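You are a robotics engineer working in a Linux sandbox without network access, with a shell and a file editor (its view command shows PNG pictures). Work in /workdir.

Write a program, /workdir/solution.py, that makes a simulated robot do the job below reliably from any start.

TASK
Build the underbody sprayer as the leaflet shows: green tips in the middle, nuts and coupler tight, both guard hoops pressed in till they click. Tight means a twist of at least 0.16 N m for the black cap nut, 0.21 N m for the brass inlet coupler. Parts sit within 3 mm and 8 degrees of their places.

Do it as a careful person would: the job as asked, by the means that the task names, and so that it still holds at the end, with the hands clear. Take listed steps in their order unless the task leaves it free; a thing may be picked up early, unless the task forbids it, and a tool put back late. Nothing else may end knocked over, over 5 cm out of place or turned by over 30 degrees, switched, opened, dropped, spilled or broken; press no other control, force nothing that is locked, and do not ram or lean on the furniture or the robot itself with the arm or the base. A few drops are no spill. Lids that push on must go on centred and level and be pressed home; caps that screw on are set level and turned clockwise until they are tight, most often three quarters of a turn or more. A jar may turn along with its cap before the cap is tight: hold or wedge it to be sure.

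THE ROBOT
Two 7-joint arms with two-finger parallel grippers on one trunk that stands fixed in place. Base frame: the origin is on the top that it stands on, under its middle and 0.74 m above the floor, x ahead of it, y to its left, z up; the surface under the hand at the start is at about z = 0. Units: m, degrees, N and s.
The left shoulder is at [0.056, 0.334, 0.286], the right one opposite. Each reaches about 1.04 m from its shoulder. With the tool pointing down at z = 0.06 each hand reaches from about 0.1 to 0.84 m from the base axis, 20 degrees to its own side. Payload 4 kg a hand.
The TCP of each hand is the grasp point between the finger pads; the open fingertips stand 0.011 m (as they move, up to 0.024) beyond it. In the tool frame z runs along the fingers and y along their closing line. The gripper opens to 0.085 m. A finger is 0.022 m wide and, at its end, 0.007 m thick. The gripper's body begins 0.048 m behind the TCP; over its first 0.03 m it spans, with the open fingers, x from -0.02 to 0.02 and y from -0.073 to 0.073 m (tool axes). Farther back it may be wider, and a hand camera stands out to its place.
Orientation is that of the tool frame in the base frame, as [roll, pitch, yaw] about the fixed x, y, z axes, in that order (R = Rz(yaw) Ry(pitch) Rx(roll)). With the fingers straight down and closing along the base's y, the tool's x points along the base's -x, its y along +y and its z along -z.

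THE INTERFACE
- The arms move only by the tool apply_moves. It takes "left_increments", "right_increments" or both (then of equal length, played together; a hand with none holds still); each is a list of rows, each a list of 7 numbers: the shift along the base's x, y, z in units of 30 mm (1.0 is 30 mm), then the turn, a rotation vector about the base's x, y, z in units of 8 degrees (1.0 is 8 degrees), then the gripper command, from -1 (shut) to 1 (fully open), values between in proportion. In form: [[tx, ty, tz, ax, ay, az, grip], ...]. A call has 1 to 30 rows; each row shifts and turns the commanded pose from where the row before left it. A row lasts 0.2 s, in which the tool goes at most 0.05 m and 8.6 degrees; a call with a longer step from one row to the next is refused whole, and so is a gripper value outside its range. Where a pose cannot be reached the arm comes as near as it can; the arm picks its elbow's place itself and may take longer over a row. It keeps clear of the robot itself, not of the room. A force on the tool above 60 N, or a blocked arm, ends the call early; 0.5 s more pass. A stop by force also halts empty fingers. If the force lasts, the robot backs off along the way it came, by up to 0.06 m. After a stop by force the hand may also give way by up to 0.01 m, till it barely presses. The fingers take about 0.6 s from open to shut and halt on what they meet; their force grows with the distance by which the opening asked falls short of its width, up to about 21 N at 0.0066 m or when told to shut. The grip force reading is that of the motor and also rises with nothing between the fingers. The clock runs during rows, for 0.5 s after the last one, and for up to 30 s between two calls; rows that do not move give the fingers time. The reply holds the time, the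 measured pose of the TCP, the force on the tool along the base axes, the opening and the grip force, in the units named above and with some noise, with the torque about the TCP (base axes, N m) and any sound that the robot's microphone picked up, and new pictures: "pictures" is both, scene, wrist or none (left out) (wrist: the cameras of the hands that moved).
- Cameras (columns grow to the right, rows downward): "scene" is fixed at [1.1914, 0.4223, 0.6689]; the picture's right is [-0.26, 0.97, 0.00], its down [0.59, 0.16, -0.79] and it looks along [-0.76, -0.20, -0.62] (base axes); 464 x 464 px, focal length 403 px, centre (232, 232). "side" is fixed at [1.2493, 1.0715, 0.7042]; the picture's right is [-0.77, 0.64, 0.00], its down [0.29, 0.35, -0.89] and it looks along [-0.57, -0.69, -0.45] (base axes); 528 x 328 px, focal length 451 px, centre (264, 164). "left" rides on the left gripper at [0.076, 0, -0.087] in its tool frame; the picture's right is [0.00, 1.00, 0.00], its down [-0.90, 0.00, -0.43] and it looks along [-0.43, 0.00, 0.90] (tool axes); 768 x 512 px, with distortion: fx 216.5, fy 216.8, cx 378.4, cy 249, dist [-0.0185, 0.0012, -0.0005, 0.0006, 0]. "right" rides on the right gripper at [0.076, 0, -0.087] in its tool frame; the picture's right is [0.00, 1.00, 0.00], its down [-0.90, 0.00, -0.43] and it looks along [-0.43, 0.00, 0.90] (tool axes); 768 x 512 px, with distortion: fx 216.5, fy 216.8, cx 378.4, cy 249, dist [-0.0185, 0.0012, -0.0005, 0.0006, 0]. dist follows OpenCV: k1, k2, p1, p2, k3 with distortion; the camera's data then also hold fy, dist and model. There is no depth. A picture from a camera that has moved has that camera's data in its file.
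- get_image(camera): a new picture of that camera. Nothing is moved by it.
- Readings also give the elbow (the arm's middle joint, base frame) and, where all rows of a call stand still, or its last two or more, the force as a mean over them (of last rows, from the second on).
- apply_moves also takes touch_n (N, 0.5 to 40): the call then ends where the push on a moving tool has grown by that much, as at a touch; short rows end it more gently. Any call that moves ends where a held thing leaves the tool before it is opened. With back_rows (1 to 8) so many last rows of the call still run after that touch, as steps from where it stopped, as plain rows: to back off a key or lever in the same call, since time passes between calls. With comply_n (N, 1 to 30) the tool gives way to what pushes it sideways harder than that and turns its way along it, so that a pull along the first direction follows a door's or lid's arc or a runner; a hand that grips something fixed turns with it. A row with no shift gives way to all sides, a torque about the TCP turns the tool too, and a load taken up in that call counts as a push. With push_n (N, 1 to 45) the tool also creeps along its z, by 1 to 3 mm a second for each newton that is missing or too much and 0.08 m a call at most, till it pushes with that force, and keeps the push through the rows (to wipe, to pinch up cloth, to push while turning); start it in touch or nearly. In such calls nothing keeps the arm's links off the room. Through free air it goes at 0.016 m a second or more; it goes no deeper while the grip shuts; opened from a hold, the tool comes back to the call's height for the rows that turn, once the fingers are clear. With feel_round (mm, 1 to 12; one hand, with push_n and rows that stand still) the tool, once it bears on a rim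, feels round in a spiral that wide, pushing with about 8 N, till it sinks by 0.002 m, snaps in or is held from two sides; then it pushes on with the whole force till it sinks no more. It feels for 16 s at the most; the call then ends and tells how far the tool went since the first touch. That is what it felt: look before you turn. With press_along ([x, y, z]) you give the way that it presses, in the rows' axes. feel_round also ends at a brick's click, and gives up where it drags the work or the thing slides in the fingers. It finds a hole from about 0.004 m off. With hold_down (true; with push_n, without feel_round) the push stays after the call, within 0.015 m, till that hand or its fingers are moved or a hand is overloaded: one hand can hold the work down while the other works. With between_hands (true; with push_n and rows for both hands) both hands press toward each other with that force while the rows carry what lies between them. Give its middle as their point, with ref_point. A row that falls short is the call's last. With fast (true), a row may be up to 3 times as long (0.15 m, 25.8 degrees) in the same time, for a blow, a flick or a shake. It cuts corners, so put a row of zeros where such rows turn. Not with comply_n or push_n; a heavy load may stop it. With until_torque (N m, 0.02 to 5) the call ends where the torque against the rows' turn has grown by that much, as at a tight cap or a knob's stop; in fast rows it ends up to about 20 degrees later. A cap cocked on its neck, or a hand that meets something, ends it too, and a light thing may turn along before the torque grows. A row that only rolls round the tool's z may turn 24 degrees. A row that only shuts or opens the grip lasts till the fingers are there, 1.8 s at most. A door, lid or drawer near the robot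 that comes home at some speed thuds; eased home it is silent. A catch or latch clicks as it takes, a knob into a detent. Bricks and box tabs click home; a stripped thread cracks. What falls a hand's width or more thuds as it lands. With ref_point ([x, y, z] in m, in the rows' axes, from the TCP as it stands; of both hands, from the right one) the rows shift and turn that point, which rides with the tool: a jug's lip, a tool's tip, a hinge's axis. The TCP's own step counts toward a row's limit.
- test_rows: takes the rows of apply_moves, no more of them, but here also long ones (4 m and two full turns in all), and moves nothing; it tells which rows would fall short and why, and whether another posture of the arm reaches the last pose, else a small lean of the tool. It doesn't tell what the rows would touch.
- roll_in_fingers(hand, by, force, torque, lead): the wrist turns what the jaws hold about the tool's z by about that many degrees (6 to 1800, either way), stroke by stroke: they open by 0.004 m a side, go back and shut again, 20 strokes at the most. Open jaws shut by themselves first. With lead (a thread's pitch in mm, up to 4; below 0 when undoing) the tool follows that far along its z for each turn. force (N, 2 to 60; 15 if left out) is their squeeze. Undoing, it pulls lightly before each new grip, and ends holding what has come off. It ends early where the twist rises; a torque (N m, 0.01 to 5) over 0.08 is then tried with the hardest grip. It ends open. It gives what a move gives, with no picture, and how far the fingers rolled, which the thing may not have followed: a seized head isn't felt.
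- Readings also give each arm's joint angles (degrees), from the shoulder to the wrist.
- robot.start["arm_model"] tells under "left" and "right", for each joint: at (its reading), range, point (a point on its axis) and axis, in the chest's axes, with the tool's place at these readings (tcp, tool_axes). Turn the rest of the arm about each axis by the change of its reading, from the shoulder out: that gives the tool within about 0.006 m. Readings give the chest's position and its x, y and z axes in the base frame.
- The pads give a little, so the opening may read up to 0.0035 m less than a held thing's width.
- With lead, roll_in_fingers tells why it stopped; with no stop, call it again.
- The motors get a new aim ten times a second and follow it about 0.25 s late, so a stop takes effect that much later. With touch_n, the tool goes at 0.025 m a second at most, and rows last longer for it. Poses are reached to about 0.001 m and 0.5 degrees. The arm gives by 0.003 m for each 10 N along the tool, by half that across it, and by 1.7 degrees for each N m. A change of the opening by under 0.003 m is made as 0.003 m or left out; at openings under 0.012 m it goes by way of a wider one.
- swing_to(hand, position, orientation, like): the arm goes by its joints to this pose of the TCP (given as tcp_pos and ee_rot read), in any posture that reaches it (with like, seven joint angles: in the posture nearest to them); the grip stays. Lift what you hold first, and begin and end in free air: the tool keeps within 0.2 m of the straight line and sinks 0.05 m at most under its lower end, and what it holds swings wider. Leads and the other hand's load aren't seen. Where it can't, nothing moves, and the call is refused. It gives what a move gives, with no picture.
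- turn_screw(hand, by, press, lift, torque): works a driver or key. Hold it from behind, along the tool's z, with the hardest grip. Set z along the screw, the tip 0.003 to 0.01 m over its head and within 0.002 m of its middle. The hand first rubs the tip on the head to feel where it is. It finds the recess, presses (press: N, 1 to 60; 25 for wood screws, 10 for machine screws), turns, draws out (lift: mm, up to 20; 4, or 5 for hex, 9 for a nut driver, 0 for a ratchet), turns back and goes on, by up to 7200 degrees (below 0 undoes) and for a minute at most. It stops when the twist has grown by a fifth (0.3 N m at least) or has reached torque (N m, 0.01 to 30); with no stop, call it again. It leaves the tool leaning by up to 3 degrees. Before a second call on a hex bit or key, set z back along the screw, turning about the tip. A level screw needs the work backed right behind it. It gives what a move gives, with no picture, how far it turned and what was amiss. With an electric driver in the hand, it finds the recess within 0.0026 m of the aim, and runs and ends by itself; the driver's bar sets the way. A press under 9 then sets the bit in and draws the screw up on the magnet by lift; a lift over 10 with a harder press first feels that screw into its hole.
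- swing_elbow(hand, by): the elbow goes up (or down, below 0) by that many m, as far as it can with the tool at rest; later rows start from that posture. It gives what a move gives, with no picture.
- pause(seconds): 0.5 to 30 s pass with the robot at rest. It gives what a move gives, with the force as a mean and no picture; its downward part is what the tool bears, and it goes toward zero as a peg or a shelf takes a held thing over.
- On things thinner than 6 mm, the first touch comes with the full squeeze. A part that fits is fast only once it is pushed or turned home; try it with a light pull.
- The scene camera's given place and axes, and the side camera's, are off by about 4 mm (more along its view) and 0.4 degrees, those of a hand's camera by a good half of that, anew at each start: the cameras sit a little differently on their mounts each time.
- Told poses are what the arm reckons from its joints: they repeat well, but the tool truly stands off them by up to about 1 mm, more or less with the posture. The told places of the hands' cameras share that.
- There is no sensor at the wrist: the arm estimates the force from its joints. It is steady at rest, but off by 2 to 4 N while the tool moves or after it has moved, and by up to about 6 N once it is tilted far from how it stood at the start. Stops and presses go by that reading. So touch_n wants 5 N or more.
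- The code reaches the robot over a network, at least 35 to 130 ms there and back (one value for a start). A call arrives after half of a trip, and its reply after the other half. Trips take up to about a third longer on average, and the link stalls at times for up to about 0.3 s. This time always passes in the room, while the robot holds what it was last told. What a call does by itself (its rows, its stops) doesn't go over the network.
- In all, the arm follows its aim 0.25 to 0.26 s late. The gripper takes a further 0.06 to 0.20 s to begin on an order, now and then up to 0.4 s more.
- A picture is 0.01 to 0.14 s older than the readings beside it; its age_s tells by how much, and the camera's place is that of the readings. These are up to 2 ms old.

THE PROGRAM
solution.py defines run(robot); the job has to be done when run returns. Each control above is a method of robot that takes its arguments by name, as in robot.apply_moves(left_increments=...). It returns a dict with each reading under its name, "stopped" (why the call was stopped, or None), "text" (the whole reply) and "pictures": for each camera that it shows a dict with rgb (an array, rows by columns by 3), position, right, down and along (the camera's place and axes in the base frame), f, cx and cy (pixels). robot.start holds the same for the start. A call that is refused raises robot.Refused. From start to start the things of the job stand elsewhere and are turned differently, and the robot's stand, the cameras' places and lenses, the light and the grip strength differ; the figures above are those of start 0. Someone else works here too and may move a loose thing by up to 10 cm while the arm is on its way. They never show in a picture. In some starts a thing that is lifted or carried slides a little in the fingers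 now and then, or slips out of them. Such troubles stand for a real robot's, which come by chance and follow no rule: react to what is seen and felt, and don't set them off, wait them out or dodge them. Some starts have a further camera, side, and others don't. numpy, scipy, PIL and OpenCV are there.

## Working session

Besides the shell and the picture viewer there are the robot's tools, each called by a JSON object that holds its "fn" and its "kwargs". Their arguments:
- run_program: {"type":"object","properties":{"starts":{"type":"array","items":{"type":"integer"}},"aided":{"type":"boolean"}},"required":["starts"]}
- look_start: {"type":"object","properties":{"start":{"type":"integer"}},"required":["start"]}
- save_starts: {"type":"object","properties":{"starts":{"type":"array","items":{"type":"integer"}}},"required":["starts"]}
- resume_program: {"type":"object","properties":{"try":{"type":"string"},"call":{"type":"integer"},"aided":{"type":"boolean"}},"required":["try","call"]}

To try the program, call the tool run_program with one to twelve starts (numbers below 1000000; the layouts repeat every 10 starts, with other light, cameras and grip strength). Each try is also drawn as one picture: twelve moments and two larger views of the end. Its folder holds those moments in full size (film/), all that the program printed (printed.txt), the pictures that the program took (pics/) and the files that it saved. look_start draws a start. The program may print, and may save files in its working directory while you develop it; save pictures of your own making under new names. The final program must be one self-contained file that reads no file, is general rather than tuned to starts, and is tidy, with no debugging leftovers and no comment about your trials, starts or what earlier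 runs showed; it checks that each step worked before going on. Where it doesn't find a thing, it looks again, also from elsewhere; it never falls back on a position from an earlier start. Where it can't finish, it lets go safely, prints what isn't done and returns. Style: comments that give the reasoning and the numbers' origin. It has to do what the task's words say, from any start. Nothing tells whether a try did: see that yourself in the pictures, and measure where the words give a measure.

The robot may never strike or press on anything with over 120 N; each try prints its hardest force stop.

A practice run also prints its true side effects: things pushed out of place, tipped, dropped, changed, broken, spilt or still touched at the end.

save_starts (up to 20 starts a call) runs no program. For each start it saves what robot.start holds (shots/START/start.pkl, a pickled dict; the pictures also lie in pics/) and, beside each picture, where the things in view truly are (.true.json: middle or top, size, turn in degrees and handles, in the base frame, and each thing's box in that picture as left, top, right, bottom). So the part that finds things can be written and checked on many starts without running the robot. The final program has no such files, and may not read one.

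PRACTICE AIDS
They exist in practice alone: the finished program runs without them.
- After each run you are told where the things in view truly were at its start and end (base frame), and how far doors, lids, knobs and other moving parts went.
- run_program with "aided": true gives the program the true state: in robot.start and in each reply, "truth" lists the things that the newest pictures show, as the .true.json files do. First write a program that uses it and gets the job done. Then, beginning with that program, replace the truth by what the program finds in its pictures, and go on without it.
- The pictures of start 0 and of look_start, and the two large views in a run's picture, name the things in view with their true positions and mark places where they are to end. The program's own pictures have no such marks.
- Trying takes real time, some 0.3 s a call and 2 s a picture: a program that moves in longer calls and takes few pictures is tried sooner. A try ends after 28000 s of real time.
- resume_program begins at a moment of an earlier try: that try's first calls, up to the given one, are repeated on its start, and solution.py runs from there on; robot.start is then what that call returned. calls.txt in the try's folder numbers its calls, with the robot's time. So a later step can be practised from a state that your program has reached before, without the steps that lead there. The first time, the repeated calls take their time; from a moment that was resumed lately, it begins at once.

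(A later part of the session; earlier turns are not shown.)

{"fn": "run_program", "kwargs": {"starts": [110,111,112,113,114,115,116,117,118,119,127,126], "aided": true}}

```text
start 110: the program ran to its end; ended at 1492 s after 886 calls; force stops 0; side effects: none; picture: runs/032_start110/film.png
truly, at the start (base frame, m): spray bar middle [0.39, 0.21, 0.039], turned 179.0 degrees; blue strainer middle [0.767, 0.335, 0.016], turned 61.0 degrees; yellow spray tip middle [0.722, 0.274, 0.016], turned -90.0 degrees; blue strainer middle [0.665, 0.332, 0.016], turned 132.0 degrees; green spray tip middle [0.722, 0.222, 0.016], turned -90.0 degrees; blue strainer middle [0.776, 0.191, 0.02], turned -173.0 degrees; green spray tip middle [0.756, 0.086, 0.015], turned -4.0 degrees; blue strainer middle [0.765, 0.246, 0.02], turned 151.0 degrees; yellow spray tip middle [0.722, 0.17, 0.016], turned -90.0 degrees; red strainer middle [0.759, 0.003, 0.016], turned 93.0 degrees; black cap nut middle [0.666, 0.274, 0.017], turned -90.0 degrees; black cap nut middle [0.716, 0.338, 0.013], turned 39.0 degrees; black cap nut middle [0.651, 0.195, 0.017], turned -46.0 degrees; black cap nut middle [0.666, 0.118, 0.017], turned -90.0 degrees; brass inlet coupler middle [0.565, 0.037, 0.016], turned -64.0 degrees; orange guard hoop middle [0.137, 0.177, 0.053], turned -175.0 degrees
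truly, at the end (base frame, m): spray bar middle [0.398, 0.265, 0.039], turned 170.0 degrees; blue strainer middle [0.531, 0.253, 0.071], turned 50.0 degrees; yellow spray tip middle [0.531, 0.254, 0.091], turned -4.0 degrees; blue strainer middle [0.446, 0.268, 0.07], turned 121.0 degrees; green spray tip middle [0.446, 0.268, 0.091], turned -93.0 degrees; blue strainer middle [0.27, 0.299, 0.07], turned -161.0 degrees; green spray tip middle [0.355, 0.284, 0.091], turned 84.0 degrees; blue strainer middle [0.355, 0.284, 0.07], turned -159.0 degrees; yellow spray tip middle [0.27, 0.299, 0.091], turned -132.0 degrees; red strainer middle [0.391, 0.22, 0.071], turned 56.0 degrees; black cap nut middle [0.446, 0.269, 0.08], turned 3.0 degrees; black cap nut middle [0.355, 0.284, 0.08], turned 73.0 degrees; black cap nut middle [0.53, 0.254, 0.081], turned 32.0 degrees; black cap nut middle [0.27, 0.299, 0.08], turned -101.0 degrees; brass inlet coupler middle [0.497, 0.092, 0.026], turned -34.0 degrees; orange guard hoop middle [0.137, 0.177, 0.053], turned -175.0 degrees
mixed at 269 s, call 141
463 s: Trying again: the fingers met something beside the red strainer.
505 s: Trying again: the fingers met something beside the red strainer.
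547 s: Trying again: the fingers met something beside the red strainer.
588 s: Trying again: the fingers met something beside the red strainer.
629 s: Trying again: the fingers met something beside the red strainer.
670 s: Trying again: the fingers met something beside the red strainer.
712 s: Trying again: the fingers met something beside the red strainer.
1492 s: Trying again: a move ended early (dropped by the harness).
un_path>.Trouble: a move ended early (dropped by the harness)

During handling of the above exception, another exception occurred:

Traceback (most recent call last):
  File "solution.py", line 1778, in run
    _run(_Robot(robot))
    ~~~~^^^^^^^^^^^^^^^
  File "solution.py", line 1854, in _run
    _run2(robot)
    ~~~~~^^^^^^^
  File "solution.py", line 1694, in run
    job.build()
    ~~~~~~~~~^^
  File "solution.py", line 1674, in build
    print(f'Trying again: {trouble}.')
    ~~~~~^^^^^^^^^^^^^^^^^^^^^^^^^^^^^
  File "solution.py", line 1715, in print
    if _S['limit'] < 0: raise RuntimeError('dev limit')
                        ^^^^^^^^^^^^^^^^^^^^^^^^^^^^^^^
RuntimeError: dev limit

wall 3325 s, sim 1492 s, 161 pictures

start 111: the program ran to its end; ended at 2210 s after 1085 calls; force stops 0; side effects: bar nut1 is still touched; picture: runs/032_start111/film.png
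truly, at the start (base frame, m): spray bar middle [0.405, 0.18, 0.039], turned -179.0 degrees; blue strainer middle [0.778, 0.274, 0.02], turned -90.0 degrees; yellow spray tip middle [0.743, 0.341, 0.011], turned 161.0 degrees; blue strainer middle [0.64, 0.23, 0.02], turned 53.0 degrees; green spray tip middle [0.734, 0.243, 0.012], turned -154.0 degrees; blue strainer middle [0.781, 0.328, 0.016], turned -93.0 degrees; green spray tip middle [0.743, 0.102, 0.015], turned 158.0 degrees; blue strainer middle [0.756, 0.181, 0.02], turned 62.0 degrees; yellow spray tip middle [0.722, 0.17, 0.016], turned -90.0 degrees; red strainer middle [0.769, -0.003, 0.016], turned -65.0 degrees; black cap nut middle [0.635, 0.343, 0.013], turned 124.0 degrees; black cap nut middle [0.652, 0.285, 0.017], turned 163.0 degrees; black cap nut middle [0.666, 0.17, 0.017], turned -90.0 degrees; black cap nut middle [0.666, 0.118, 0.017], turned -90.0 degrees; brass inlet coupler middle [0.571, 0.063, 0.016], turned 113.0 degrees; orange guard hoop middle [0.138, 0.147, 0.053], turned 171.0 degrees
truly, at the end (base frame, m): spray bar middle [0.387, 0.242, 0.039], turned -173.0 degrees; blue strainer middle [0.255, 0.238, 0.071], turned 167.0 degrees; yellow spray tip middle [0.516, 0.269, 0.091], turned 151.0 degrees; blue strainer middle [0.432, 0.259, 0.07], turned 63.0 degrees; green spray tip middle [0.341, 0.248, 0.091], turned 74.0 degrees; blue strainer middle [0.341, 0.248, 0.071], turned -115.0 degrees; green spray tip middle [0.432, 0.259, 0.091], turned -63.0 degrees; blue strainer middle [0.516, 0.268, 0.071], turned 61.0 degrees; yellow spray tip middle [0.255, 0.239, 0.091], turned 4.0 degrees; red strainer middle [0.392, 0.196, 0.07], turned -7.0 degrees; black cap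 nut middle [0.517, 0.269, 0.081], turned 124.0 degrees; black cap nut middle [0.255, 0.24, 0.162], turned -145.0 degrees; black cap nut middle [0.432, 0.259, 0.08], turned -95.0 degrees; black cap nut middle [0.34, 0.248, 0.081], turned -28.0 degrees; brass inlet coupler middle [0.393, 0.196, 0.091], turned 37.0 degrees; orange guard hoop middle [0.138, 0.147, 0.053], turned 171.0 degrees
mixed at 274 s, call 140
492 s: Trying again: the seat for the blue strainer is not clearly seen.
783 s: Trying again: a move ended early (dropped by the harness).
1510 s: Trying again: the black nut would not go in.
1649 s: Trying again: the black nut would not go in.
1791 s: Trying again: the black nut would not go in.
1931 s: Trying again: the black nut would not go in.
2070 s: Trying again: the black nut would not go in.
2210 s: Trying again: the black nut would not go in.
not go in')
<run_path>.Trouble: the black nut would not go in

During handling of the above exception, another exception occurred:

Traceback (most recent call last):
  File "solution.py", line 1778, in run
    _run(_Robot(robot))
    ~~~~^^^^^^^^^^^^^^^
  File "solution.py", line 1854, in _run
    _run2(robot)
    ~~~~~^^^^^^^
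  File "solution.py", line 1694, in run
    job.build()
    ~~~~~~~~~^^
  File "solution.py", line 1674, in build
    print(f'Trying again: {trouble}.')
    ~~~~~^^^^^^^^^^^^^^^^^^^^^^^^^^^^^
  File "solution.py", line 1715, in print
    if _S['limit'] < 0: raise RuntimeError('dev limit')
                        ^^^^^^^^^^^^^^^^^^^^^^^^^^^^^^^
RuntimeError: dev limit

wall 6170 s, sim 2210 s, 196 pictures

start 112: the program ran to its end; ended at 1510 s after 882 calls; force stops 0; side effects: none; picture: runs/032_start112/film.png
truly, at the start (base frame, m): spray bar middle [0.392, 0.236, 0.039], turned 18.0 degrees; blue strainer middle [0.778, 0.274, 0.02], turned -90.0 degrees; yellow spray tip middle [0.722, 0.274, 0.016], turned -90.0 degrees; blue strainer middle [0.739, 0.342, 0.016], turned -130.0 degrees; green spray tip middle [0.722, 0.222, 0.016], turned -90.0 degrees; blue strainer middle [0.778, 0.17, 0.02], turned -90.0 degrees; green spray tip middle [0.722, 0.118, 0.016], turned -90.0 degrees; blue strainer middle [0.778, 0.118, 0.02], turned -90.0 degrees; yellow spray tip middle [0.722, 0.17, 0.016], turned -90.0 degrees; red strainer middle [0.755, 0.043, 0.02], turned -135.0 degrees; black cap nut middle [0.666, 0.274, 0.017], turned -90.0 degrees; black cap nut middle [0.666, 0.326, 0.013], turned -90.0 degrees; black cap nut middle [0.666, 0.17, 0.017], turned -90.0 degrees; black cap nut middle [0.666, 0.118, 0.017], turned -90.0 degrees; brass inlet coupler middle [0.595, 0.031, 0.016], turned -23.0 degrees; orange guard hoop middle [0.14, 0.162, 0.053], turned 177.0 degrees
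truly, at the end (base frame, m): spray bar middle [0.416, 0.173, 0.039], turned 4.0 degrees; blue strainer middle [0.371, 0.157, 0.07], turned -33.0 degrees; yellow spray tip middle [0.286, 0.15, 0.091], turned 155.0 degrees; blue strainer middle [0.463, 0.165, 0.07], turned -75.0 degrees; green spray tip middle [0.463, 0.165, 0.091], turned -102.0 degrees; blue strainer middle [0.286, 0.15, 0.07], turned -120.0 degrees; green spray tip middle [0.371, 0.157, 0.091], turned -101.0 degrees; blue strainer middle [0.549, 0.171, 0.07], turned -146.0 degrees; yellow spray tip middle [0.549, 0.171, 0.091], turned -37.0 degrees; red strainer middle [0.412, 0.218, 0.07], turned -113.0 degrees; black cap nut middle [0.371, 0.157, 0.08], turned -89.0 degrees; black cap nut middle [0.285, 0.15, 0.08], turned -55.0 degrees; black cap nut middle [0.548, 0.171, 0.08], turned -84.0 degrees; black cap nut middle [0.463, 0.164, 0.08], turned -110.0 degrees; brass inlet coupler middle [0.412, 0.218, 0.091], turned 45.0 degrees; orange guard hoop middle [0.238, 0.159, 0.079], turned -176.0 degrees
mixed at 281 s, call 140
602 s: Trying again: no green tip is found within reach.
1446 s: Trying again: a move ended early (dropped by the harness).
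1510 s: The sprayer is built.
wall 3344 s, sim 1510 s, 141 pictures

start 113: the program ran to its end; ended at 1970 s after 1016 calls; force stops 0; side effects: bar nut1 is still touched; picture: runs/032_start113/film.png
truly, at the start (base frame, m): spray bar middle [0.41, 0.117, 0.039], turned -177.0 degrees; blue strainer middle [0.752, 0.263, 0.02], turned 4.0 degrees; yellow spray tip middle [0.714, 0.279, 0.015], turned -168.0 degrees; blue strainer middle [0.778, 0.216, 0.02], turned -88.0 degrees; green spray tip middle [0.722, 0.214, 0.016], turned -88.0 degrees; blue strainer middle [0.78, 0.164, 0.02], turned -88.0 degrees; green spray tip middle [0.756, 0.053, 0.015], turned 22.0 degrees; blue strainer middle [0.781, 0.112, 0.02], turned -88.0 degrees; yellow spray tip middle [0.724, 0.162, 0.016], turned -88.0 degrees; red strainer middle [0.778, 0.326, 0.016], turned 24.0 degrees; black cap nut middle [0.664, 0.265, 0.017], turned -88.0 degrees; black cap nut middle [0.666, 0.213, 0.017], turned -88.0 degrees; black cap nut middle [0.668, 0.161, 0.017], turned -88.0 degrees; black cap nut middle [0.669, 0.109, 0.017], turned -88.0 degrees; brass inlet coupler middle [0.684, 0.005, 0.017], turned -97.0 degrees; orange guard hoop middle [0.143, 0.173, 0.053], turned -167.0 degrees
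truly, at the end (base frame, m): spray bar middle [0.412, 0.227, 0.039], turned -166.0 degrees; blue strainer middle [0.537, 0.272, 0.07], turned -48.0 degrees; yellow spray tip middle [0.282, 0.204, 0.091], turned 173.0 degrees; blue strainer middle [0.282, 0.205, 0.071], turned 5.0 degrees; green spray tip middle [0.365, 0.227, 0.091], turned -97.0 degrees; blue strainer middle [0.453, 0.25, 0.07], turned -86.0 degrees; green spray tip middle [0.453, 0.249, 0.091], turned 81.0 degrees; blue strainer middle [0.365, 0.227, 0.07], turned -111.0 degrees; yellow spray tip middle [0.537, 0.272, 0.091], turned -95.0 degrees; red strainer middle [0.424, 0.183, 0.07], turned 0.0 degrees; black cap nut middle [0.537, 0.272, 0.08], turned 26.0 degrees; black cap nut middle [0.282, 0.203, 0.164], turned 127.0 degrees; black cap nut middle [0.365, 0.227, 0.08], turned -91.0 degrees; black cap nut middle [0.454, 0.25, 0.08], turned -66.0 degrees; brass inlet coupler middle [0.424, 0.183, 0.091], turned 56.0 degrees; orange guard hoop middle [0.143, 0.173, 0.053], turned -167.0 degrees
mixed at 225 s, call 112
400 s: Trying again: a move ended early (stopped in row 1 (left hand): the held thing left the tool; the commanded pose is now the measured one).
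451 s: Trying again: a move ended early (stopped in row 3 (left hand): the held thing left the tool; the commanded pose is now the measured one).
710 s: Trying again: a move ended early (dropped by the harness).
834 s: Trying again: the black nut would not go in.
975 s: Trying again: the black nut would not go in.
1107 s: Trying again: the black nut would not go in.
1250 s: Trying again: the black nut would not go in.
1970 s: Trying again: the black nut would not go in.
not go in')
<run_path>.Trouble: the black nut would not go in

During handling of the above exception, another exception occurred:

Traceback (most recent call last):
  File "solution.py", line 1778, in run
    _run(_Robot(robot))
    ~~~~^^^^^^^^^^^^^^^
  File "solution.py", line 1854, in _run
    _run2(robot)
    ~~~~~^^^^^^^
  File "solution.py", line 1694, in run
    job.build()
    ~~~~~~~~~^^
  File "solution.py", line 1674, in build
    print(f'Trying again: {trouble}.')
    ~~~~~^^^^^^^^^^^^^^^^^^^^^^^^^^^^^
  File "solution.py", line 1715, in print
    if _S['limit'] < 0: raise RuntimeError('dev limit')
                        ^^^^^^^^^^^^^^^^^^^^^^^^^^^^^^^
RuntimeError: dev limit

wall 5477 s, sim 1970 s, 183 pictures

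start 114: the program ran to its end; ended at 1518 s after 940 calls; force stops 0; side effects: none; picture: runs/032_start114/film.png
truly, at the start (base frame, m): spray bar middle [0.408, 0.187, 0.039], turned -9.0 degrees; blue strainer middle [0.787, 0.338, 0.016], turned -14.0 degrees; yellow spray tip middle [0.747, 0.317, 0.011], turned 8.0 degrees; blue strainer middle [0.75, 0.256, 0.02], turned -116.0 degrees; green spray tip middle [0.722, 0.222, 0.016], turned -90.0 degrees; blue strainer middle [0.769, 0.135, 0.02], turned -27.0 degrees; green spray tip middle [0.722, 0.118, 0.016], turned -90.0 degrees; blue strainer middle [0.635, 0.321, 0.016], turned -28.0 degrees; yellow spray tip middle [0.722, 0.17, 0.016], turned -90.0 degrees; red strainer middle [0.788, 0.007, 0.016], turned 8.0 degrees; black cap nut middle [0.666, 0.274, 0.017], turned -90.0 degrees; black cap nut middle [0.666, 0.222, 0.017], turned -90.0 degrees; black cap nut middle [0.666, 0.17, 0.017], turned -90.0 degrees; black cap nut middle [0.666, 0.118, 0.017], turned -90.0 degrees; brass inlet coupler middle [0.665, -0.077, 0.016], turned -24.0 degrees; orange guard hoop middle [0.154, 0.162, 0.053], turned 173.0 degrees
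truly, at the end (base frame, m): spray bar middle [0.412, 0.121, 0.039], turned 5.0 degrees; blue strainer middle [0.366, 0.105, 0.07], turned -57.0 degrees; yellow spray tip middle [0.545, 0.121, 0.091], turned -12.0 degrees; blue strainer middle [0.544, 0.122, 0.07], turned -156.0 degrees; green spray tip middle [0.367, 0.105, 0.091], turned -25.0 degrees; blue strainer middle [0.282, 0.097, 0.071], turned -61.0 degrees; green spray tip middle [0.458, 0.114, 0.091], turned -111.0 degrees; blue strainer middle [0.458, 0.114, 0.07], turned 90.0 degrees; yellow spray tip middle [0.282, 0.096, 0.091], turned -43.0 degrees; red strainer middle [0.407, 0.166, 0.07], turned -25.0 degrees; black cap nut middle [0.367, 0.104, 0.08], turned -82.0 degrees; black cap nut middle [0.544, 0.121, 0.08], turned -125.0 degrees; black cap nut middle [0.458, 0.113, 0.08], turned 29.0 degrees; black cap nut middle [0.281, 0.096, 0.081], turned -105.0 degrees; brass inlet coupler middle [0.407, 0.166, 0.091], turned 50.0 degrees; orange guard hoop middle [0.234, 0.104, 0.079], turned -175.0 degrees
mixed at 269 s, call 140
518 s: Trying again: the fingers met something beside the yellow tip.
797 s: Trying again: a move ended early (dropped by the harness).
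1518 s: The sprayer is built.
wall 3539 s, sim 1518 s, 144 pictures

start 115: the program ran to its end; ended at 815 s after 481 calls; force stops 0; side effects: none; picture: runs/032_start115/film.png
truly, at the start (base frame, m): spray bar middle [0.401, 0.284, 0.039], turned 9.0 degrees; blue strainer middle [0.684, 0.216, 0.02], turned 35.0 degrees; yellow spray tip middle [0.722, 0.274, 0.016], turned -90.0 degrees; blue strainer middle [0.728, 0.321, 0.016], turned -60.0 degrees; green spray tip middle [0.754, 0.215, 0.015], turned -86.0 degrees; blue strainer middle [0.77, 0.155, 0.02], turned 90.0 degrees; green spray tip middle [0.722, 0.118, 0.016], turned -90.0 degrees; blue strainer middle [0.778, 0.118, 0.02], turned -90.0 degrees; yellow spray tip middle [0.722, 0.17, 0.016], turned -90.0 degrees; red strainer middle [0.778, 0.066, 0.02], turned -90.0 degrees; black cap nut middle [0.666, 0.274, 0.017], turned -90.0 degrees; black cap nut middle [0.674, 0.339, 0.013], turned 132.0 degrees; black cap nut middle [0.666, 0.17, 0.017], turned -90.0 degrees; black cap nut middle [0.666, 0.118, 0.017], turned -90.0 degrees; brass inlet coupler middle [0.693, -0.068, 0.016], turned -95.0 degrees; orange guard hoop middle [0.139, 0.176, 0.053], turned 174.0 degrees
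truly, at the end (base frame, m): spray bar middle [0.395, 0.21, 0.039], turned 5.0 degrees; blue strainer middle [0.443, 0.202, 0.071], turned 9.0 degrees; yellow spray tip middle [0.529, 0.209, 0.091], turned -100.0 degrees; blue strainer middle [0.528, 0.209, 0.071], turned -81.0 degrees; green spray tip middle [0.443, 0.202, 0.091], turned 27.0 degrees; blue strainer middle [0.351, 0.194, 0.071], turned 72.0 degrees; green spray tip middle [0.351, 0.194, 0.091], turned -101.0 degrees; blue strainer middle [0.265, 0.187, 0.071], turned -162.0 degrees; yellow spray tip middle [0.725, 0.17, 0.016], turned -87.0 degrees; red strainer middle [0.392, 0.255, 0.071], turned -130.0 degrees; black cap nut middle [0.761, 0.337, 0.013], turned 29.0 degrees; black cap nut middle [0.726, 0.17, 0.017], turned 110.0 degrees; black cap nut middle [0.668, 0.17, 0.017], turned -90.0 degrees; black cap nut middle [0.649, 0.343, 0.013], turned -146.0 degrees; brass inlet coupler middle [0.654, -0.039, 0.016], turned 103.0 degrees; orange guard hoop middle [0.139, 0.176, 0.053], turned 174.0 degrees
mixed at 255 s, call 135
523 s: Trying again: no yellow tip is found within reach.
565 s: Trying again: no yellow tip is found within reach.
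606 s: Trying again: no yellow tip is found within reach.
646 s: Trying again: no yellow tip is found within reach.
688 s: Trying again: no yellow tip is found within reach.
732 s: Trying again: no yellow tip is found within reach.
774 s: Trying again: no yellow tip is found within reach.
815 s: Trying again: no yellow tip is found within reach.
ach')
<run_path>.Trouble: no yellow tip is found within reach

During handling of the above exception, another exception occurred:

Traceback (most recent call last):
  File "solution.py", line 1778, in run
    _run(_Robot(robot))
    ~~~~^^^^^^^^^^^^^^^
  File "solution.py", line 1854, in _run
    _run2(robot)
    ~~~~~^^^^^^^
  File "solution.py", line 1694, in run
    job.build()
    ~~~~~~~~~^^
  File "solution.py", line 1674, in build
    print(f'Trying again: {trouble}.')
    ~~~~~^^^^^^^^^^^^^^^^^^^^^^^^^^^^^
  File "solution.py", line 1715, in print
    if _S['limit'] < 0: raise RuntimeError('dev limit')
                        ^^^^^^^^^^^^^^^^^^^^^^^^^^^^^^^
RuntimeError: dev limit

wall 1677 s, sim 815 s, 159 pictures

start 116: the program ran to its end; ended at 1455 s after 869 calls; force stops 0; side effects: none; picture: runs/032_start116/film.png
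truly, at the start (base frame, m): spray bar middle [0.416, 0.072, 0.039], turned 176.0 degrees; blue strainer middle [0.707, 0.33, 0.016], turned 89.0 degrees; yellow spray tip middle [0.646, 0.341, 0.011], turned 131.0 degrees; blue strainer middle [0.778, 0.222, 0.02], turned -90.0 degrees; green spray tip middle [0.739, 0.242, 0.012], turned 155.0 degrees; blue strainer middle [0.778, 0.17, 0.02], turned -90.0 degrees; green spray tip middle [0.722, 0.119, 0.016], turned -90.0 degrees; blue strainer middle [0.762, 0.132, 0.02], turned -152.0 degrees; yellow spray tip middle [0.722, 0.17, 0.016], turned -90.0 degrees; red strainer middle [0.776, 0.091, 0.02], turned 32.0 degrees; black cap nut middle [0.666, 0.274, 0.017], turned -90.0 degrees; black cap nut middle [0.666, 0.222, 0.017], turned -90.0 degrees; black cap nut middle [0.666, 0.17, 0.017], turned -90.0 degrees; black cap nut middle [0.666, 0.118, 0.017], turned -90.0 degrees; brass inlet coupler middle [0.707, 0.091, 0.02], turned 123.0 degrees; orange guard hoop middle [0.153, 0.158, 0.053], turned -171.0 degrees
truly, at the end (base frame, m): spray bar middle [0.412, 0.156, 0.039], turned -163.0 degrees; blue strainer middle [0.535, 0.205, 0.071], turned -2.0 degrees; yellow spray tip middle [0.282, 0.13, 0.091], turned 75.0 degrees; blue strainer middle [0.452, 0.18, 0.07], turned 132.0 degrees; green spray tip middle [0.364, 0.154, 0.091], turned 109.0 degrees; blue strainer middle [0.364, 0.154, 0.07], turned -108.0 degrees; green spray tip middle [0.453, 0.18, 0.091], turned -173.0 degrees; blue strainer middle [0.282, 0.13, 0.071], turned -173.0 degrees; yellow spray tip middle [0.535, 0.205, 0.091], turned -90.0 degrees; red strainer middle [0.425, 0.113, 0.07], turned 21.0 degrees; black cap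 nut middle [0.535, 0.206, 0.08], turned -98.0 degrees; black cap nut middle [0.282, 0.13, 0.081], turned -104.0 degrees; black cap nut middle [0.364, 0.155, 0.08], turned -111.0 degrees; black cap nut middle [0.453, 0.181, 0.08], turned -62.0 degrees; brass inlet coupler middle [0.425, 0.112, 0.091], turned 109.0 degrees; orange guard hoop middle [0.241, 0.106, 0.079], turned -163.0 degrees
mixed at 268 s, call 141
926 s: Trying again: a move ended early (dropped by the harness).
1455 s: The sprayer is built.
wall 3378 s, sim 1455 s, 136 pictures

start 117: the program ran to its end; ended at 1492 s after 896 calls; force stops 0; side effects: none; picture: runs/032_start117/film.png
truly, at the start (base frame, m): spray bar middle [0.295, 0.188, 0.039], turned -174.0 degrees; blue strainer middle [0.678, 0.274, 0.02], turned -90.0 degrees; yellow spray tip middle [0.622, 0.274, 0.016], turned -90.0 degrees; blue strainer middle [0.662, 0.332, 0.016], turned 1.0 degrees; green spray tip middle [0.641, 0.225, 0.015], turned 109.0 degrees; blue strainer middle [0.553, 0.336, 0.016], turned 114.0 degrees; green spray tip middle [0.628, 0.098, 0.015], turned 108.0 degrees; blue strainer middle [0.613, 0.333, 0.016], turned 76.0 degrees; yellow spray tip middle [0.622, 0.17, 0.016], turned -90.0 degrees; red strainer middle [0.678, 0.066, 0.02], turned -90.0 degrees; black cap nut middle [0.576, 0.282, 0.017], turned -57.0 degrees; black cap nut middle [0.566, 0.222, 0.017], turned -90.0 degrees; black cap nut middle [0.566, 0.17, 0.017], turned -90.0 degrees; black cap nut middle [0.566, 0.118, 0.017], turned -90.0 degrees; brass inlet coupler middle [0.48, 0.062, 0.016], turned -20.0 degrees; orange guard hoop middle [0.043, 0.191, 0.053], turned -172.0 degrees
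truly, at the end (base frame, m): spray bar middle [0.32, 0.226, 0.039], turned 178.0 degrees; blue strainer middle [0.189, 0.242, 0.07], turned -174.0 degrees; yellow spray tip middle [0.189, 0.242, 0.091], turned -141.0 degrees; blue strainer middle [0.453, 0.232, 0.07], turned 67.0 degrees; green spray tip middle [0.276, 0.239, 0.091], turned -37.0 degrees; blue strainer middle [0.275, 0.239, 0.07], turned 159.0 degrees; green spray tip middle [0.367, 0.236, 0.091], turned 119.0 degrees; blue strainer middle [0.367, 0.236, 0.071], turned 56.0 degrees; yellow spray tip middle [0.453, 0.232, 0.091], turned -81.0 degrees; red strainer middle [0.319, 0.18, 0.07], turned -113.0 degrees; black cap nut middle [0.367, 0.236, 0.081], turned 69.0 degrees; black cap nut middle [0.453, 0.233, 0.08], turned -100.0 degrees; black cap nut middle [0.275, 0.239, 0.08], turned 147.0 degrees; black cap nut middle [0.189, 0.243, 0.08], turned -11.0 degrees; brass inlet coupler middle [0.319, 0.18, 0.091], turned 21.0 degrees; orange guard hoop middle [0.142, 0.232, 0.079], turned 178.0 degrees
mixed at 245 s, call 135
650 s: Trying again: a move ended early (dropped by the harness).
1492 s: The sprayer is built.
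wall 3414 s, sim 1492 s, 140 pictures

start 118: the program ran to its end; ended at 1600 s after 882 calls; force stops 0; side effects: none; picture: runs/032_start118/film.png
truly, at the start (base frame, m): spray bar middle [0.405, 0.258, 0.039], turned -17.0 degrees; blue strainer middle [0.761, 0.297, 0.02], turned 65.0 degrees; yellow spray tip middle [0.722, 0.274, 0.016], turned -90.0 degrees; blue strainer middle [0.653, 0.32, 0.016], turned 69.0 degrees; green spray tip middle [0.713, 0.186, 0.012], turned 120.0 degrees; blue strainer middle [0.785, 0.0, 0.016], turned -60.0 degrees; green spray tip middle [0.746, 0.111, 0.015], turned -84.0 degrees; blue strainer middle [0.778, 0.118, 0.02], turned -90.0 degrees; yellow spray tip middle [0.707, 0.163, 0.015], turned 143.0 degrees; red strainer middle [0.758, 0.218, 0.02], turned 171.0 degrees; black cap nut middle [0.785, 0.342, 0.013], turned 6.0 degrees; black cap nut middle [0.666, 0.222, 0.017], turned -90.0 degrees; black cap nut middle [0.666, 0.17, 0.017], turned -90.0 degrees; black cap nut middle [0.666, 0.118, 0.017], turned -90.0 degrees; brass inlet coupler middle [0.653, 0.0, 0.016], turned 8.0 degrees; orange guard hoop middle [0.136, 0.134, 0.053], turned 170.0 degrees
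truly, at the end (base frame, m): spray bar middle [0.421, 0.097, 0.039], turned 0.0 degrees; blue strainer middle [0.553, 0.084, 0.071], turned 44.0 degrees; yellow spray tip middle [0.289, 0.086, 0.091], turned -144.0 degrees; blue strainer middle [0.466, 0.085, 0.071], turned 41.0 degrees; green spray tip middle [0.375, 0.085, 0.091], turned 149.0 degrees; blue strainer middle [0.289, 0.086, 0.07], turned 103.0 degrees; green spray tip middle [0.467, 0.085, 0.091], turned -83.0 degrees; blue strainer middle [0.375, 0.085, 0.07], turned -110.0 degrees; yellow spray tip middle [0.552, 0.084, 0.091], turned 61.0 degrees; red strainer middle [0.421, 0.142, 0.07], turned 151.0 degrees; black cap nut middle [0.375, 0.085, 0.08], turned -40.0 degrees; black cap nut middle [0.289, 0.086, 0.08], turned 178.0 degrees; black cap nut middle [0.466, 0.085, 0.081], turned 39.0 degrees; black cap nut middle [0.552, 0.084, 0.081], turned -21.0 degrees; brass inlet coupler middle [0.421, 0.143, 0.091], turned 32.0 degrees; orange guard hoop middle [0.243, 0.098, 0.079], turned 180.0 degrees
mixed at 296 s, call 143
855 s: Trying again: a move ended early (dropped by the harness).
1600 s: The sprayer is built.
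wall 3654 s, sim 1600 s, 140 pictures

start 119: the program ran to its end; ended at 677 s after 344 calls; force stops 0; side effects: none; picture: runs/032_start119/film.png
truly, at the start (base frame, m): spray bar middle [0.404, 0.199, 0.039], turned 172.0 degrees; blue strainer middle [0.75, 0.328, 0.016], turned 102.0 degrees; yellow spray tip middle [0.722, 0.274, 0.016], turned -90.0 degrees; blue strainer middle [0.756, 0.24, 0.02], turned 12.0 degrees; green spray tip middle [0.722, 0.222, 0.016], turned -90.0 degrees; blue strainer middle [0.77, 0.005, 0.009], turned 166.0 degrees; green spray tip middle [0.742, 0.089, 0.015], turned 19.0 degrees; blue strainer middle [0.778, 0.118, 0.02], turned -90.0 degrees; yellow spray tip middle [0.722, 0.17, 0.016], turned -90.0 degrees; red strainer middle [0.655, 0.342, 0.016], turned 137.0 degrees; black cap nut middle [0.705, 0.328, 0.013], turned -89.0 degrees; black cap nut middle [0.666, 0.222, 0.017], turned -90.0 degrees; black cap nut middle [0.666, 0.17, 0.017], turned -90.0 degrees; black cap nut middle [0.666, 0.118, 0.017], turned -90.0 degrees; brass inlet coupler middle [0.541, 0.059, 0.016], turned 167.0 degrees; orange guard hoop middle [0.152, 0.185, 0.053], turned 174.0 degrees
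truly, at the end (base frame, m): spray bar middle [0.411, 0.115, 0.039], turned -173.0 degrees; blue strainer middle [0.455, 0.132, 0.071], turned 135.0 degrees; yellow spray tip middle [0.726, 0.273, 0.016], turned -90.0 degrees; blue strainer middle [0.541, 0.142, 0.071], turned -85.0 degrees; green spray tip middle [0.675, 0.246, 0.014], turned -168.0 degrees; blue strainer middle [0.137, -0.134, 0.016], turned 25.0 degrees; green spray tip middle [0.747, 0.087, 0.015], turned 19.0 degrees; blue strainer middle [0.32, 0.148, 0.009], turned -159.0 degrees; yellow spray tip middle [0.727, 0.169, 0.016], turned -90.0 degrees; red strainer middle [0.417, 0.069, 0.071], turned -115.0 degrees; black cap nut middle [0.684, 0.346, 0.013], turned 47.0 degrees; black cap nut middle [0.67, 0.22, 0.017], turned -90.0 degrees; black cap nut middle [0.663, 0.139, 0.017], turned -167.0 degrees; black cap nut middle [0.672, 0.104, 0.017], turned -6.0 degrees; brass inlet coupler middle [0.564, -0.053, 0.016], turned 44.0 degrees; orange guard hoop middle [0.152, 0.185, 0.053], turned 174.0 degrees
mixed at 289 s, call 144
412 s: Trying again: a move ended early (dropped by the harness).
507 s: Trying again: the red strainer is not where it was.
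668 s: Trying again: a move ended early (out of reach).
670 s: Trying again: a move ended early (out of reach).
672 s: Trying again: a move ended early (out of reach).
674 s: Trying again: a move ended early (out of reach).
675 s: Trying again: a move ended early (out of reach).
677 s: Trying again: a move ended early (out of reach).
ch"})')
<run_path>.Trouble: a move ended early (out of reach)

During handling of the above exception, another exception occurred:

Traceback (most recent call last):
  File "solution.py", line 1778, in run
    _run(_Robot(robot))
    ~~~~^^^^^^^^^^^^^^^
  File "solution.py", line 1854, in _run
    _run2(robot)
    ~~~~~^^^^^^^
  File "solution.py", line 1694, in run
    job.build()
    ~~~~~~~~~^^
  File "solution.py", line 1674, in build
    print(f'Trying again: {trouble}.')
    ~~~~~^^^^^^^^^^^^^^^^^^^^^^^^^^^^^
  File "solution.py", line 1715, in print
    if _S['limit'] < 0: raise RuntimeError('dev limit')
                        ^^^^^^^^^^^^^^^^^^^^^^^^^^^^^^^
RuntimeError: dev limit

wall 1408 s, sim 677 s, 82 pictures

start 127: the program ran to its end; ended at 1509 s after 939 calls; force stops 0; side effects: none; picture: runs/032_start127/film.png
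truly, at the start (base frame, m): spray bar middle [0.295, 0.188, 0.039], turned -174.0 degrees; blue strainer middle [0.678, 0.274, 0.02], turned -90.0 degrees; yellow spray tip middle [0.622, 0.274, 0.016], turned -90.0 degrees; blue strainer middle [0.662, 0.332, 0.016], turned 1.0 degrees; green spray tip middle [0.641, 0.225, 0.015], turned 109.0 degrees; blue strainer middle [0.553, 0.336, 0.016], turned 114.0 degrees; green spray tip middle [0.628, 0.098, 0.015], turned 108.0 degrees; blue strainer middle [0.613, 0.333, 0.016], turned 76.0 degrees; yellow spray tip middle [0.622, 0.17, 0.016], turned -90.0 degrees; red strainer middle [0.678, 0.066, 0.02], turned -90.0 degrees; black cap nut middle [0.576, 0.282, 0.017], turned -57.0 degrees; black cap nut middle [0.566, 0.222, 0.017], turned -90.0 degrees; black cap nut middle [0.566, 0.17, 0.017], turned -90.0 degrees; black cap nut middle [0.566, 0.118, 0.017], turned -90.0 degrees; brass inlet coupler middle [0.48, 0.062, 0.016], turned -20.0 degrees; orange guard hoop middle [0.043, 0.191, 0.053], turned -172.0 degrees
truly, at the end (base frame, m): spray bar middle [0.311, 0.228, 0.039], turned -167.0 degrees; blue strainer middle [0.353, 0.249, 0.07], turned -99.0 degrees; yellow spray tip middle [0.18, 0.21, 0.091], turned -133.0 degrees; blue strainer middle [0.264, 0.229, 0.07], turned 131.0 degrees; green spray tip middle [0.354, 0.249, 0.091], turned 54.0 degrees; blue strainer middle [0.18, 0.21, 0.07], turned 23.0 degrees; green spray tip middle [0.264, 0.229, 0.091], turned -71.0 degrees; blue strainer middle [0.436, 0.267, 0.07], turned 64.0 degrees; yellow spray tip middle [0.437, 0.267, 0.091], turned -83.0 degrees; red strainer middle [0.32, 0.183, 0.07], turned -104.0 degrees; black cap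 nut middle [0.263, 0.229, 0.08], turned 167.0 degrees; black cap nut middle [0.437, 0.268, 0.08], turned -113.0 degrees; black cap nut middle [0.179, 0.211, 0.08], turned -146.0 degrees; black cap nut middle [0.353, 0.249, 0.08], turned -103.0 degrees; brass inlet coupler middle [0.321, 0.183, 0.091], turned 26.0 degrees; orange guard hoop middle [0.137, 0.189, 0.079], turned -167.0 degrees
mixed at 248 s, call 130
561 s: Trying again: a move ended early (dropped by the harness).
1509 s: The sprayer is built.
wall 3571 s, sim 1509 s, 137 pictures

start 126: the program ran to its end; ended at 960 s after 550 calls; force stops 0; side effects: none; picture: runs/032_start126/film.png
truly, at the start (base frame, m): spray bar middle [0.416, 0.072, 0.039], turned 176.0 degrees; blue strainer middle [0.707, 0.33, 0.016], turned 89.0 degrees; yellow spray tip middle [0.646, 0.341, 0.011], turned 131.0 degrees; blue strainer middle [0.778, 0.222, 0.02], turned -90.0 degrees; green spray tip middle [0.739, 0.242, 0.012], turned 155.0 degrees; blue strainer middle [0.778, 0.17, 0.02], turned -90.0 degrees; green spray tip middle [0.722, 0.119, 0.016], turned -90.0 degrees; blue strainer middle [0.762, 0.132, 0.02], turned -152.0 degrees; yellow spray tip middle [0.722, 0.17, 0.016], turned -90.0 degrees; red strainer middle [0.776, 0.091, 0.02], turned 32.0 degrees; black cap nut middle [0.666, 0.274, 0.017], turned -90.0 degrees; black cap nut middle [0.666, 0.222, 0.017], turned -90.0 degrees; black cap nut middle [0.666, 0.17, 0.017], turned -90.0 degrees; black cap nut middle [0.666, 0.118, 0.017], turned -90.0 degrees; brass inlet coupler middle [0.707, 0.091, 0.02], turned 123.0 degrees; orange guard hoop middle [0.153, 0.158, 0.053], turned -171.0 degrees
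truly, at the end (base frame, m): spray bar middle [0.396, 0.117, 0.039], turned -171.0 degrees; blue strainer middle [0.263, 0.107, 0.071], turned 36.0 degrees; yellow spray tip middle [0.523, 0.148, 0.091], turned 111.0 degrees; blue strainer middle [0.523, 0.149, 0.071], turned -100.0 degrees; green spray tip middle [0.348, 0.12, 0.091], turned 126.0 degrees; blue strainer middle [0.439, 0.135, 0.071], turned -109.0 degrees; green spray tip middle [0.439, 0.134, 0.091], turned 83.0 degrees; blue strainer middle [0.348, 0.12, 0.071], turned -173.0 degrees; yellow spray tip middle [0.721, 0.17, 0.016], turned -89.0 degrees; red strainer middle [0.403, 0.07, 0.071], turned 27.0 degrees; black cap nut middle [0.678, 0.272, 0.017], turned -143.0 degrees; black cap nut middle [0.721, 0.172, 0.017], turned 176.0 degrees; black cap nut middle [0.716, 0.34, 0.013], turned 8.0 degrees; black cap nut middle [0.666, 0.13, 0.017], turned -180.0 degrees; brass inlet coupler middle [0.707, 0.093, 0.02], turned 116.0 degrees; orange guard hoop middle [0.153, 0.158, 0.053], turned -171.0 degrees
mixed at 261 s, call 135
660 s: Trying again: no yellow tip is found within reach.
703 s: Trying again: no yellow tip is found within reach.
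748 s: Trying again: no yellow tip is found within reach.
789 s: Trying again: no yellow tip is found within reach.
831 s: Trying again: no yellow tip is found within reach.
878 s: Trying again: no yellow tip is found within reach.
919 s: Trying again: no yellow tip is found within reach.
960 s: Trying again: no yellow tip is found within reach.
ach')
<run_path>.Trouble: no yellow tip is found within reach

During handling of the above exception, another exception occurred:

Traceback (most recent call last):
  File "solution.py", line 1778, in run
    _run(_Robot(robot))
    ~~~~^^^^^^^^^^^^^^^
  File "solution.py", line 1854, in _run
    _run2(robot)
    ~~~~~^^^^^^^
  File "solution.py", line 1694, in run
    job.build()
    ~~~~~~~~~^^
  File "solution.py", line 1674, in build
    print(f'Trying again: {trouble}.')
    ~~~~~^^^^^^^^^^^^^^^^^^^^^^^^^^^^^
  File "solution.py", line 1715, in print
    if _S['limit'] < 0: raise RuntimeError('dev limit')
                        ^^^^^^^^^^^^^^^^^^^^^^^^^^^^^^^
RuntimeError: dev limit

wall 1923 s, sim 960 s, 169 pictures
```

```bash
cd /workdir && cat dev/lg.sh; echo ---119; dev/lg.sh 032_start119 395 415 200 | grep -v VIEW | tail -8; dev/lg.sh 032_start119 560 672 230 | grep -v "VIEW\|nut\|tip \[" | cut -c1-230 | tail -42
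```

```text
#!/bin/bash
# lg.sh run from to : compact log
awk -v a=$2 -v b=$3 '$1+0>=a && $1+0<=b' /workdir/runs/$1/log.txt | sed -e 's/ apply//' -e 's/ J \[[^]]*\] ez [0-9.]*//' -e "s/'//g" -e 's/  */ /g' | cut -c1-${4:-200}
---119
 405.1 #205 8 p [771.8 117.7 95.9 -10.0 7.2 0.2] F [-0.3, -0.2, -1.6] Mz -0.17 w 18.7 
 405.1 PUT blue strainer (46, -12)
 409.2 #206 15 p [312.0 162.9 169.5 -40.1 7.1 0.1] F [0.2, -0.7, -1.1] Mz -0.02 w 18.7 
 410.5 #207 1 p [312.0 162.7 141.9 -40.1 7.2 0.1] F [0.6, -0.6, -1.4] Mz -0.06 w 26.9 heard: thud
 411.9 #208 3 p [312.0 162.7 141.9 -40.1 7.2 0.1] F [0.7, -0.8, -1.4] Mz -0.05 w 0.0 
 411.9 DROPPED blue strainer 312.0 162.7 141.9 -40.1 7.2 0.1
 411.9 PRINT Trying again: a move ended early (dropped by the harness).
 413.5 #209 1 p [312.0 162.7 141.9 -40.1 7.2 0.1] F [0.7, -0.6, -1.3] Mz -0.06 w 8.2 
 611.8 SEEN red strainer [414.7 68.1 83.0] yaw -173 tilt 0 score 0.79
 611.8 DONE red strainer (0, 46) turned 0
 611.8 TAKE blue strainer [763.2 -6.7 10.0] yaw -109 tilt 83 score 0.84 pose [757.8 -5.0 30.0 72.8 -0.3 -15.9] open 28.6 cost 12.3 -> blue strainer [448.0 -16.0 10.0] yaw 168 tilt 83 score 0.00 tool [-12. -0. 0.] for (46, -12)
 617.0 #308 17 p [675.3 -38.8 83.8 72.5 -0.1 0.0] F [-0.8, 0.1, 0.3] Mz 0.01 w 39.8 
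 617.0 edges 270 [0.7236 0.1674 0.069 ] share 0.94
 617.0 REPLAN blue strainer [763.2 -6.7 10.0] yaw -109 tilt 83 score 0.84 pose [757.8 -5.0 30.0 72.8 -0.3 -15.9] open 28.6 cost 12.3 -> blue strainer [448.0 -16.0 10.0] yaw 168 tilt 83 score 0.00 tool [-12. -0. 0.]
 619.2 #310 4 p [758.9 -4.5 75.2 72.7 -0.3 -15.7] F [-1.1, 0.7, 0.0] Mz 0.04 w 39.8 
 619.2 identify blue strainer [764.1 -6.4 10.0] yaw -109 tilt 83 score 0.85
 619.2 REPLAN blue strainer [764.1 -6.4 10.0] yaw -109 tilt 83 score 0.84 pose [758.7 -4.5 30.0 72.4 -0.3 -15.9] open 28.6 cost 12.3 -> blue strainer [448.0 -16.0 10.0] yaw 168 tilt 83 score 0.00 tool [-12. -0. 0.]
 621.7 #312 1 p [758.8 -4.9 75.4 72.7 -0.3 -15.8] F [-1.1, 0.4, 0.0] Mz 0.05 w 28.9 
 624.5 #313 11 {touch_n: 8} p [758.9 -4.7 29.7 72.2 -0.3 -15.9] F [0.4, -0.3, -0.5] Mz -0.07 w 28.9 
 625.5 #314 1 p [758.9 -4.7 29.9 72.2 -0.3 -15.9] F [0.2, -0.6, -0.4] Mz -0.09 w 18.3 
 627.7 #315 8 p [759.3 -4.3 75.2 72.2 -0.3 -15.9] F [1.2, -1.0, -0.8] Mz -0.26 w 18.3 
 627.7 SETDOWN blue strainer [448.0 -16.0 10.0] yaw 168 tilt 83 score 0.00
 630.8 #316 12 p [448.1 -16.5 75.5 -12.3 -0.1 0.1] F [-1.2, 1.4, -0.3] Mz -0.14 w 18.3 
 633.0 #317 8 {touch_n: 8} p [448.3 -16.2 37.8 -12.3 -0.2 0.0] F [-1.4, 1.8, -0.9] Mz -0.01 w 18.3 
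 635.8 #318 11 {touch_n: 5} p [448.1 -17.4 29.8 -12.3 -0.0 0.0] F [-2.3, -0.4, 2.3] Mz 0.09 w 18.3 
 637.4 #319 1 p [448.5 -16.3 28.6 -12.3 0.1 -0.1] F [-2.7, -1.5, -0.8] Mz -0.09 w 26.5 
 639.0 #320 5 p [448.4 -16.0 73.6 -12.3 0.2 -0.1] F [-1.9, 1.9, -0.3] Mz -0.23 w 26.5 
 639.0 TAKE blue strainer [448.0 -16.0 10.0] yaw 168 tilt 83 score 0.00 pose [439.7 -14.2 25.7 -12.3 48.0 0.0] open 28.6 cost 2.8 -> blue strainer [136.0 -136.0 27.5] yaw 99 tilt 0 score 0.00 tool [-81. -35. 0.] for (46, -12)
 640.9 #321 4 p [409.6 -7.9 61.2 -12.4 21.2 0.0] F [0.0, -0.7, -0.8] Mz -0.05 w 40.6 
 640.9 REPLAN blue strainer [448.0 -16.0 10.0] yaw 168 tilt 83 score 0.00 pose [439.7 -14.2 25.7 -12.3 48.0 0.0] open 28.6 cost 2.8 -> blue strainer [136.0 -136.0 27.5] yaw 99 tilt 0 score 0.00 tool [-81. -35. 0.]
 643.1 #323 5 p [439.8 -14.4 71.0 -12.6 47.8 0.3] F [0.9, -0.8, -1.3] Mz -0.15 w 40.6 
 643.1 identify blue strainer [447.1 -17.2 10.0] yaw 169 tilt 83 score 0.92
 643.1 REPLAN blue strainer [447.1 -17.2 10.0] yaw 169 tilt 83 score 0.00 pose [438.7 -15.5 25.7 -11.5 48.0 0.0] open 28.6 cost 2.8 -> blue strainer [136.0 -136.0 27.5] yaw 99 tilt 0 score 0.00 tool [-81. -35. 0.]
 645.3 #325 1 p [438.4 -16.3 70.1 -11.4 48.0 -0.1] F [0.7, -0.3, -2.0] Mz -0.11 w 28.5 
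 648.1 #326 11 {touch_n: 8} p [438.7 -15.7 26.0 -11.4 48.0 -0.1] F [0.3, -0.5, -1.3] Mz 0.13 w 28.5 
 649.3 #327 1 p [438.7 -15.7 26.0 -11.4 48.0 -0.1] F [0.3, -0.8, -1.3] Mz 0.16 w 18.3 
 651.5 #328 8 p [438.4 -15.2 71.2 -11.4 48.0 -0.1] F [1.8, 0.6, -3.3] Mz -0.19 w 18.3 
 651.5 SETDOWN blue strainer [136.0 -136.0 27.5] yaw 99 tilt 0 score 0.00
 657.6 #329 24 p [138.5 -151.0 82.7 -81.0 -34.8 0.0] F [-0.8, 0.0, -0.4] Mz -0.15 w 18.3 
 659.8 #330 8 {touch_n: 8} p [139.0 -150.4 46.0 -81.0 -34.8 0.0] F [1.2, -0.9, 0.6] Mz 0.17 w 18.3 
 662.9 #331 11 {touch_n: 5} p [138.7 -151.1 39.7 -81.0 -35.0 0.0] F [0.8, 0.1, 1.2] Mz -0.05 w 18.3 STOP stopped in row 11 (left hand): the force on the tool changed by as much as was asked; the commanded pose now l 
 664.1 #332 1 p [138.7 -150.7 39.7 -81.0 -35.0 0.0] F [0.3, 0.5, 0.5] Mz 0.04 w 26.9 
 665.7 #333 5 p [138.5 -151.0 85.2 -81.0 -34.9 0.0] F [-1.1, -0.1, -1.5] Mz -0.46 w 26.9 
 665.7 TAKE blue strainer [136.0 -136.0 27.5] yaw 99 tilt 0 score 0.00 pose [134.5 -138.5 47.0 -120.0 -7.0 0.0] open 28.6 cost 0.7 for (46, -12)
 667.5 #334 15 p [139.1 -150.6 221.6 -80.9 -34.9 0.0] F [0.1, 0.1, -2.0] Mz -0.27 w 39.8 
 667.5 PRINT Trying again: a move ended early (out of reach).
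 668.3 #335 7 p [139.3 -150.3 225.0 -80.8 -34.5 0.3] F [-0.3, 0.1, -1.9] Mz -0.25 w 39.8 
 669.9 #336 11 p [171.8 -116.3 215.0 -80.1 -30.3 0.2] F [-0.2, 1.1, -0.4] Mz -0.22 w 84.6 
 669.9 PRINT Trying again: a move ended early (out of reach).
 671.3 #337 7 p [171.8 -116.2 238.5 -80.1 -30.3 0.2] F [-1.1, 1.4, -1.1] Mz -0.37 w 84.6 
```

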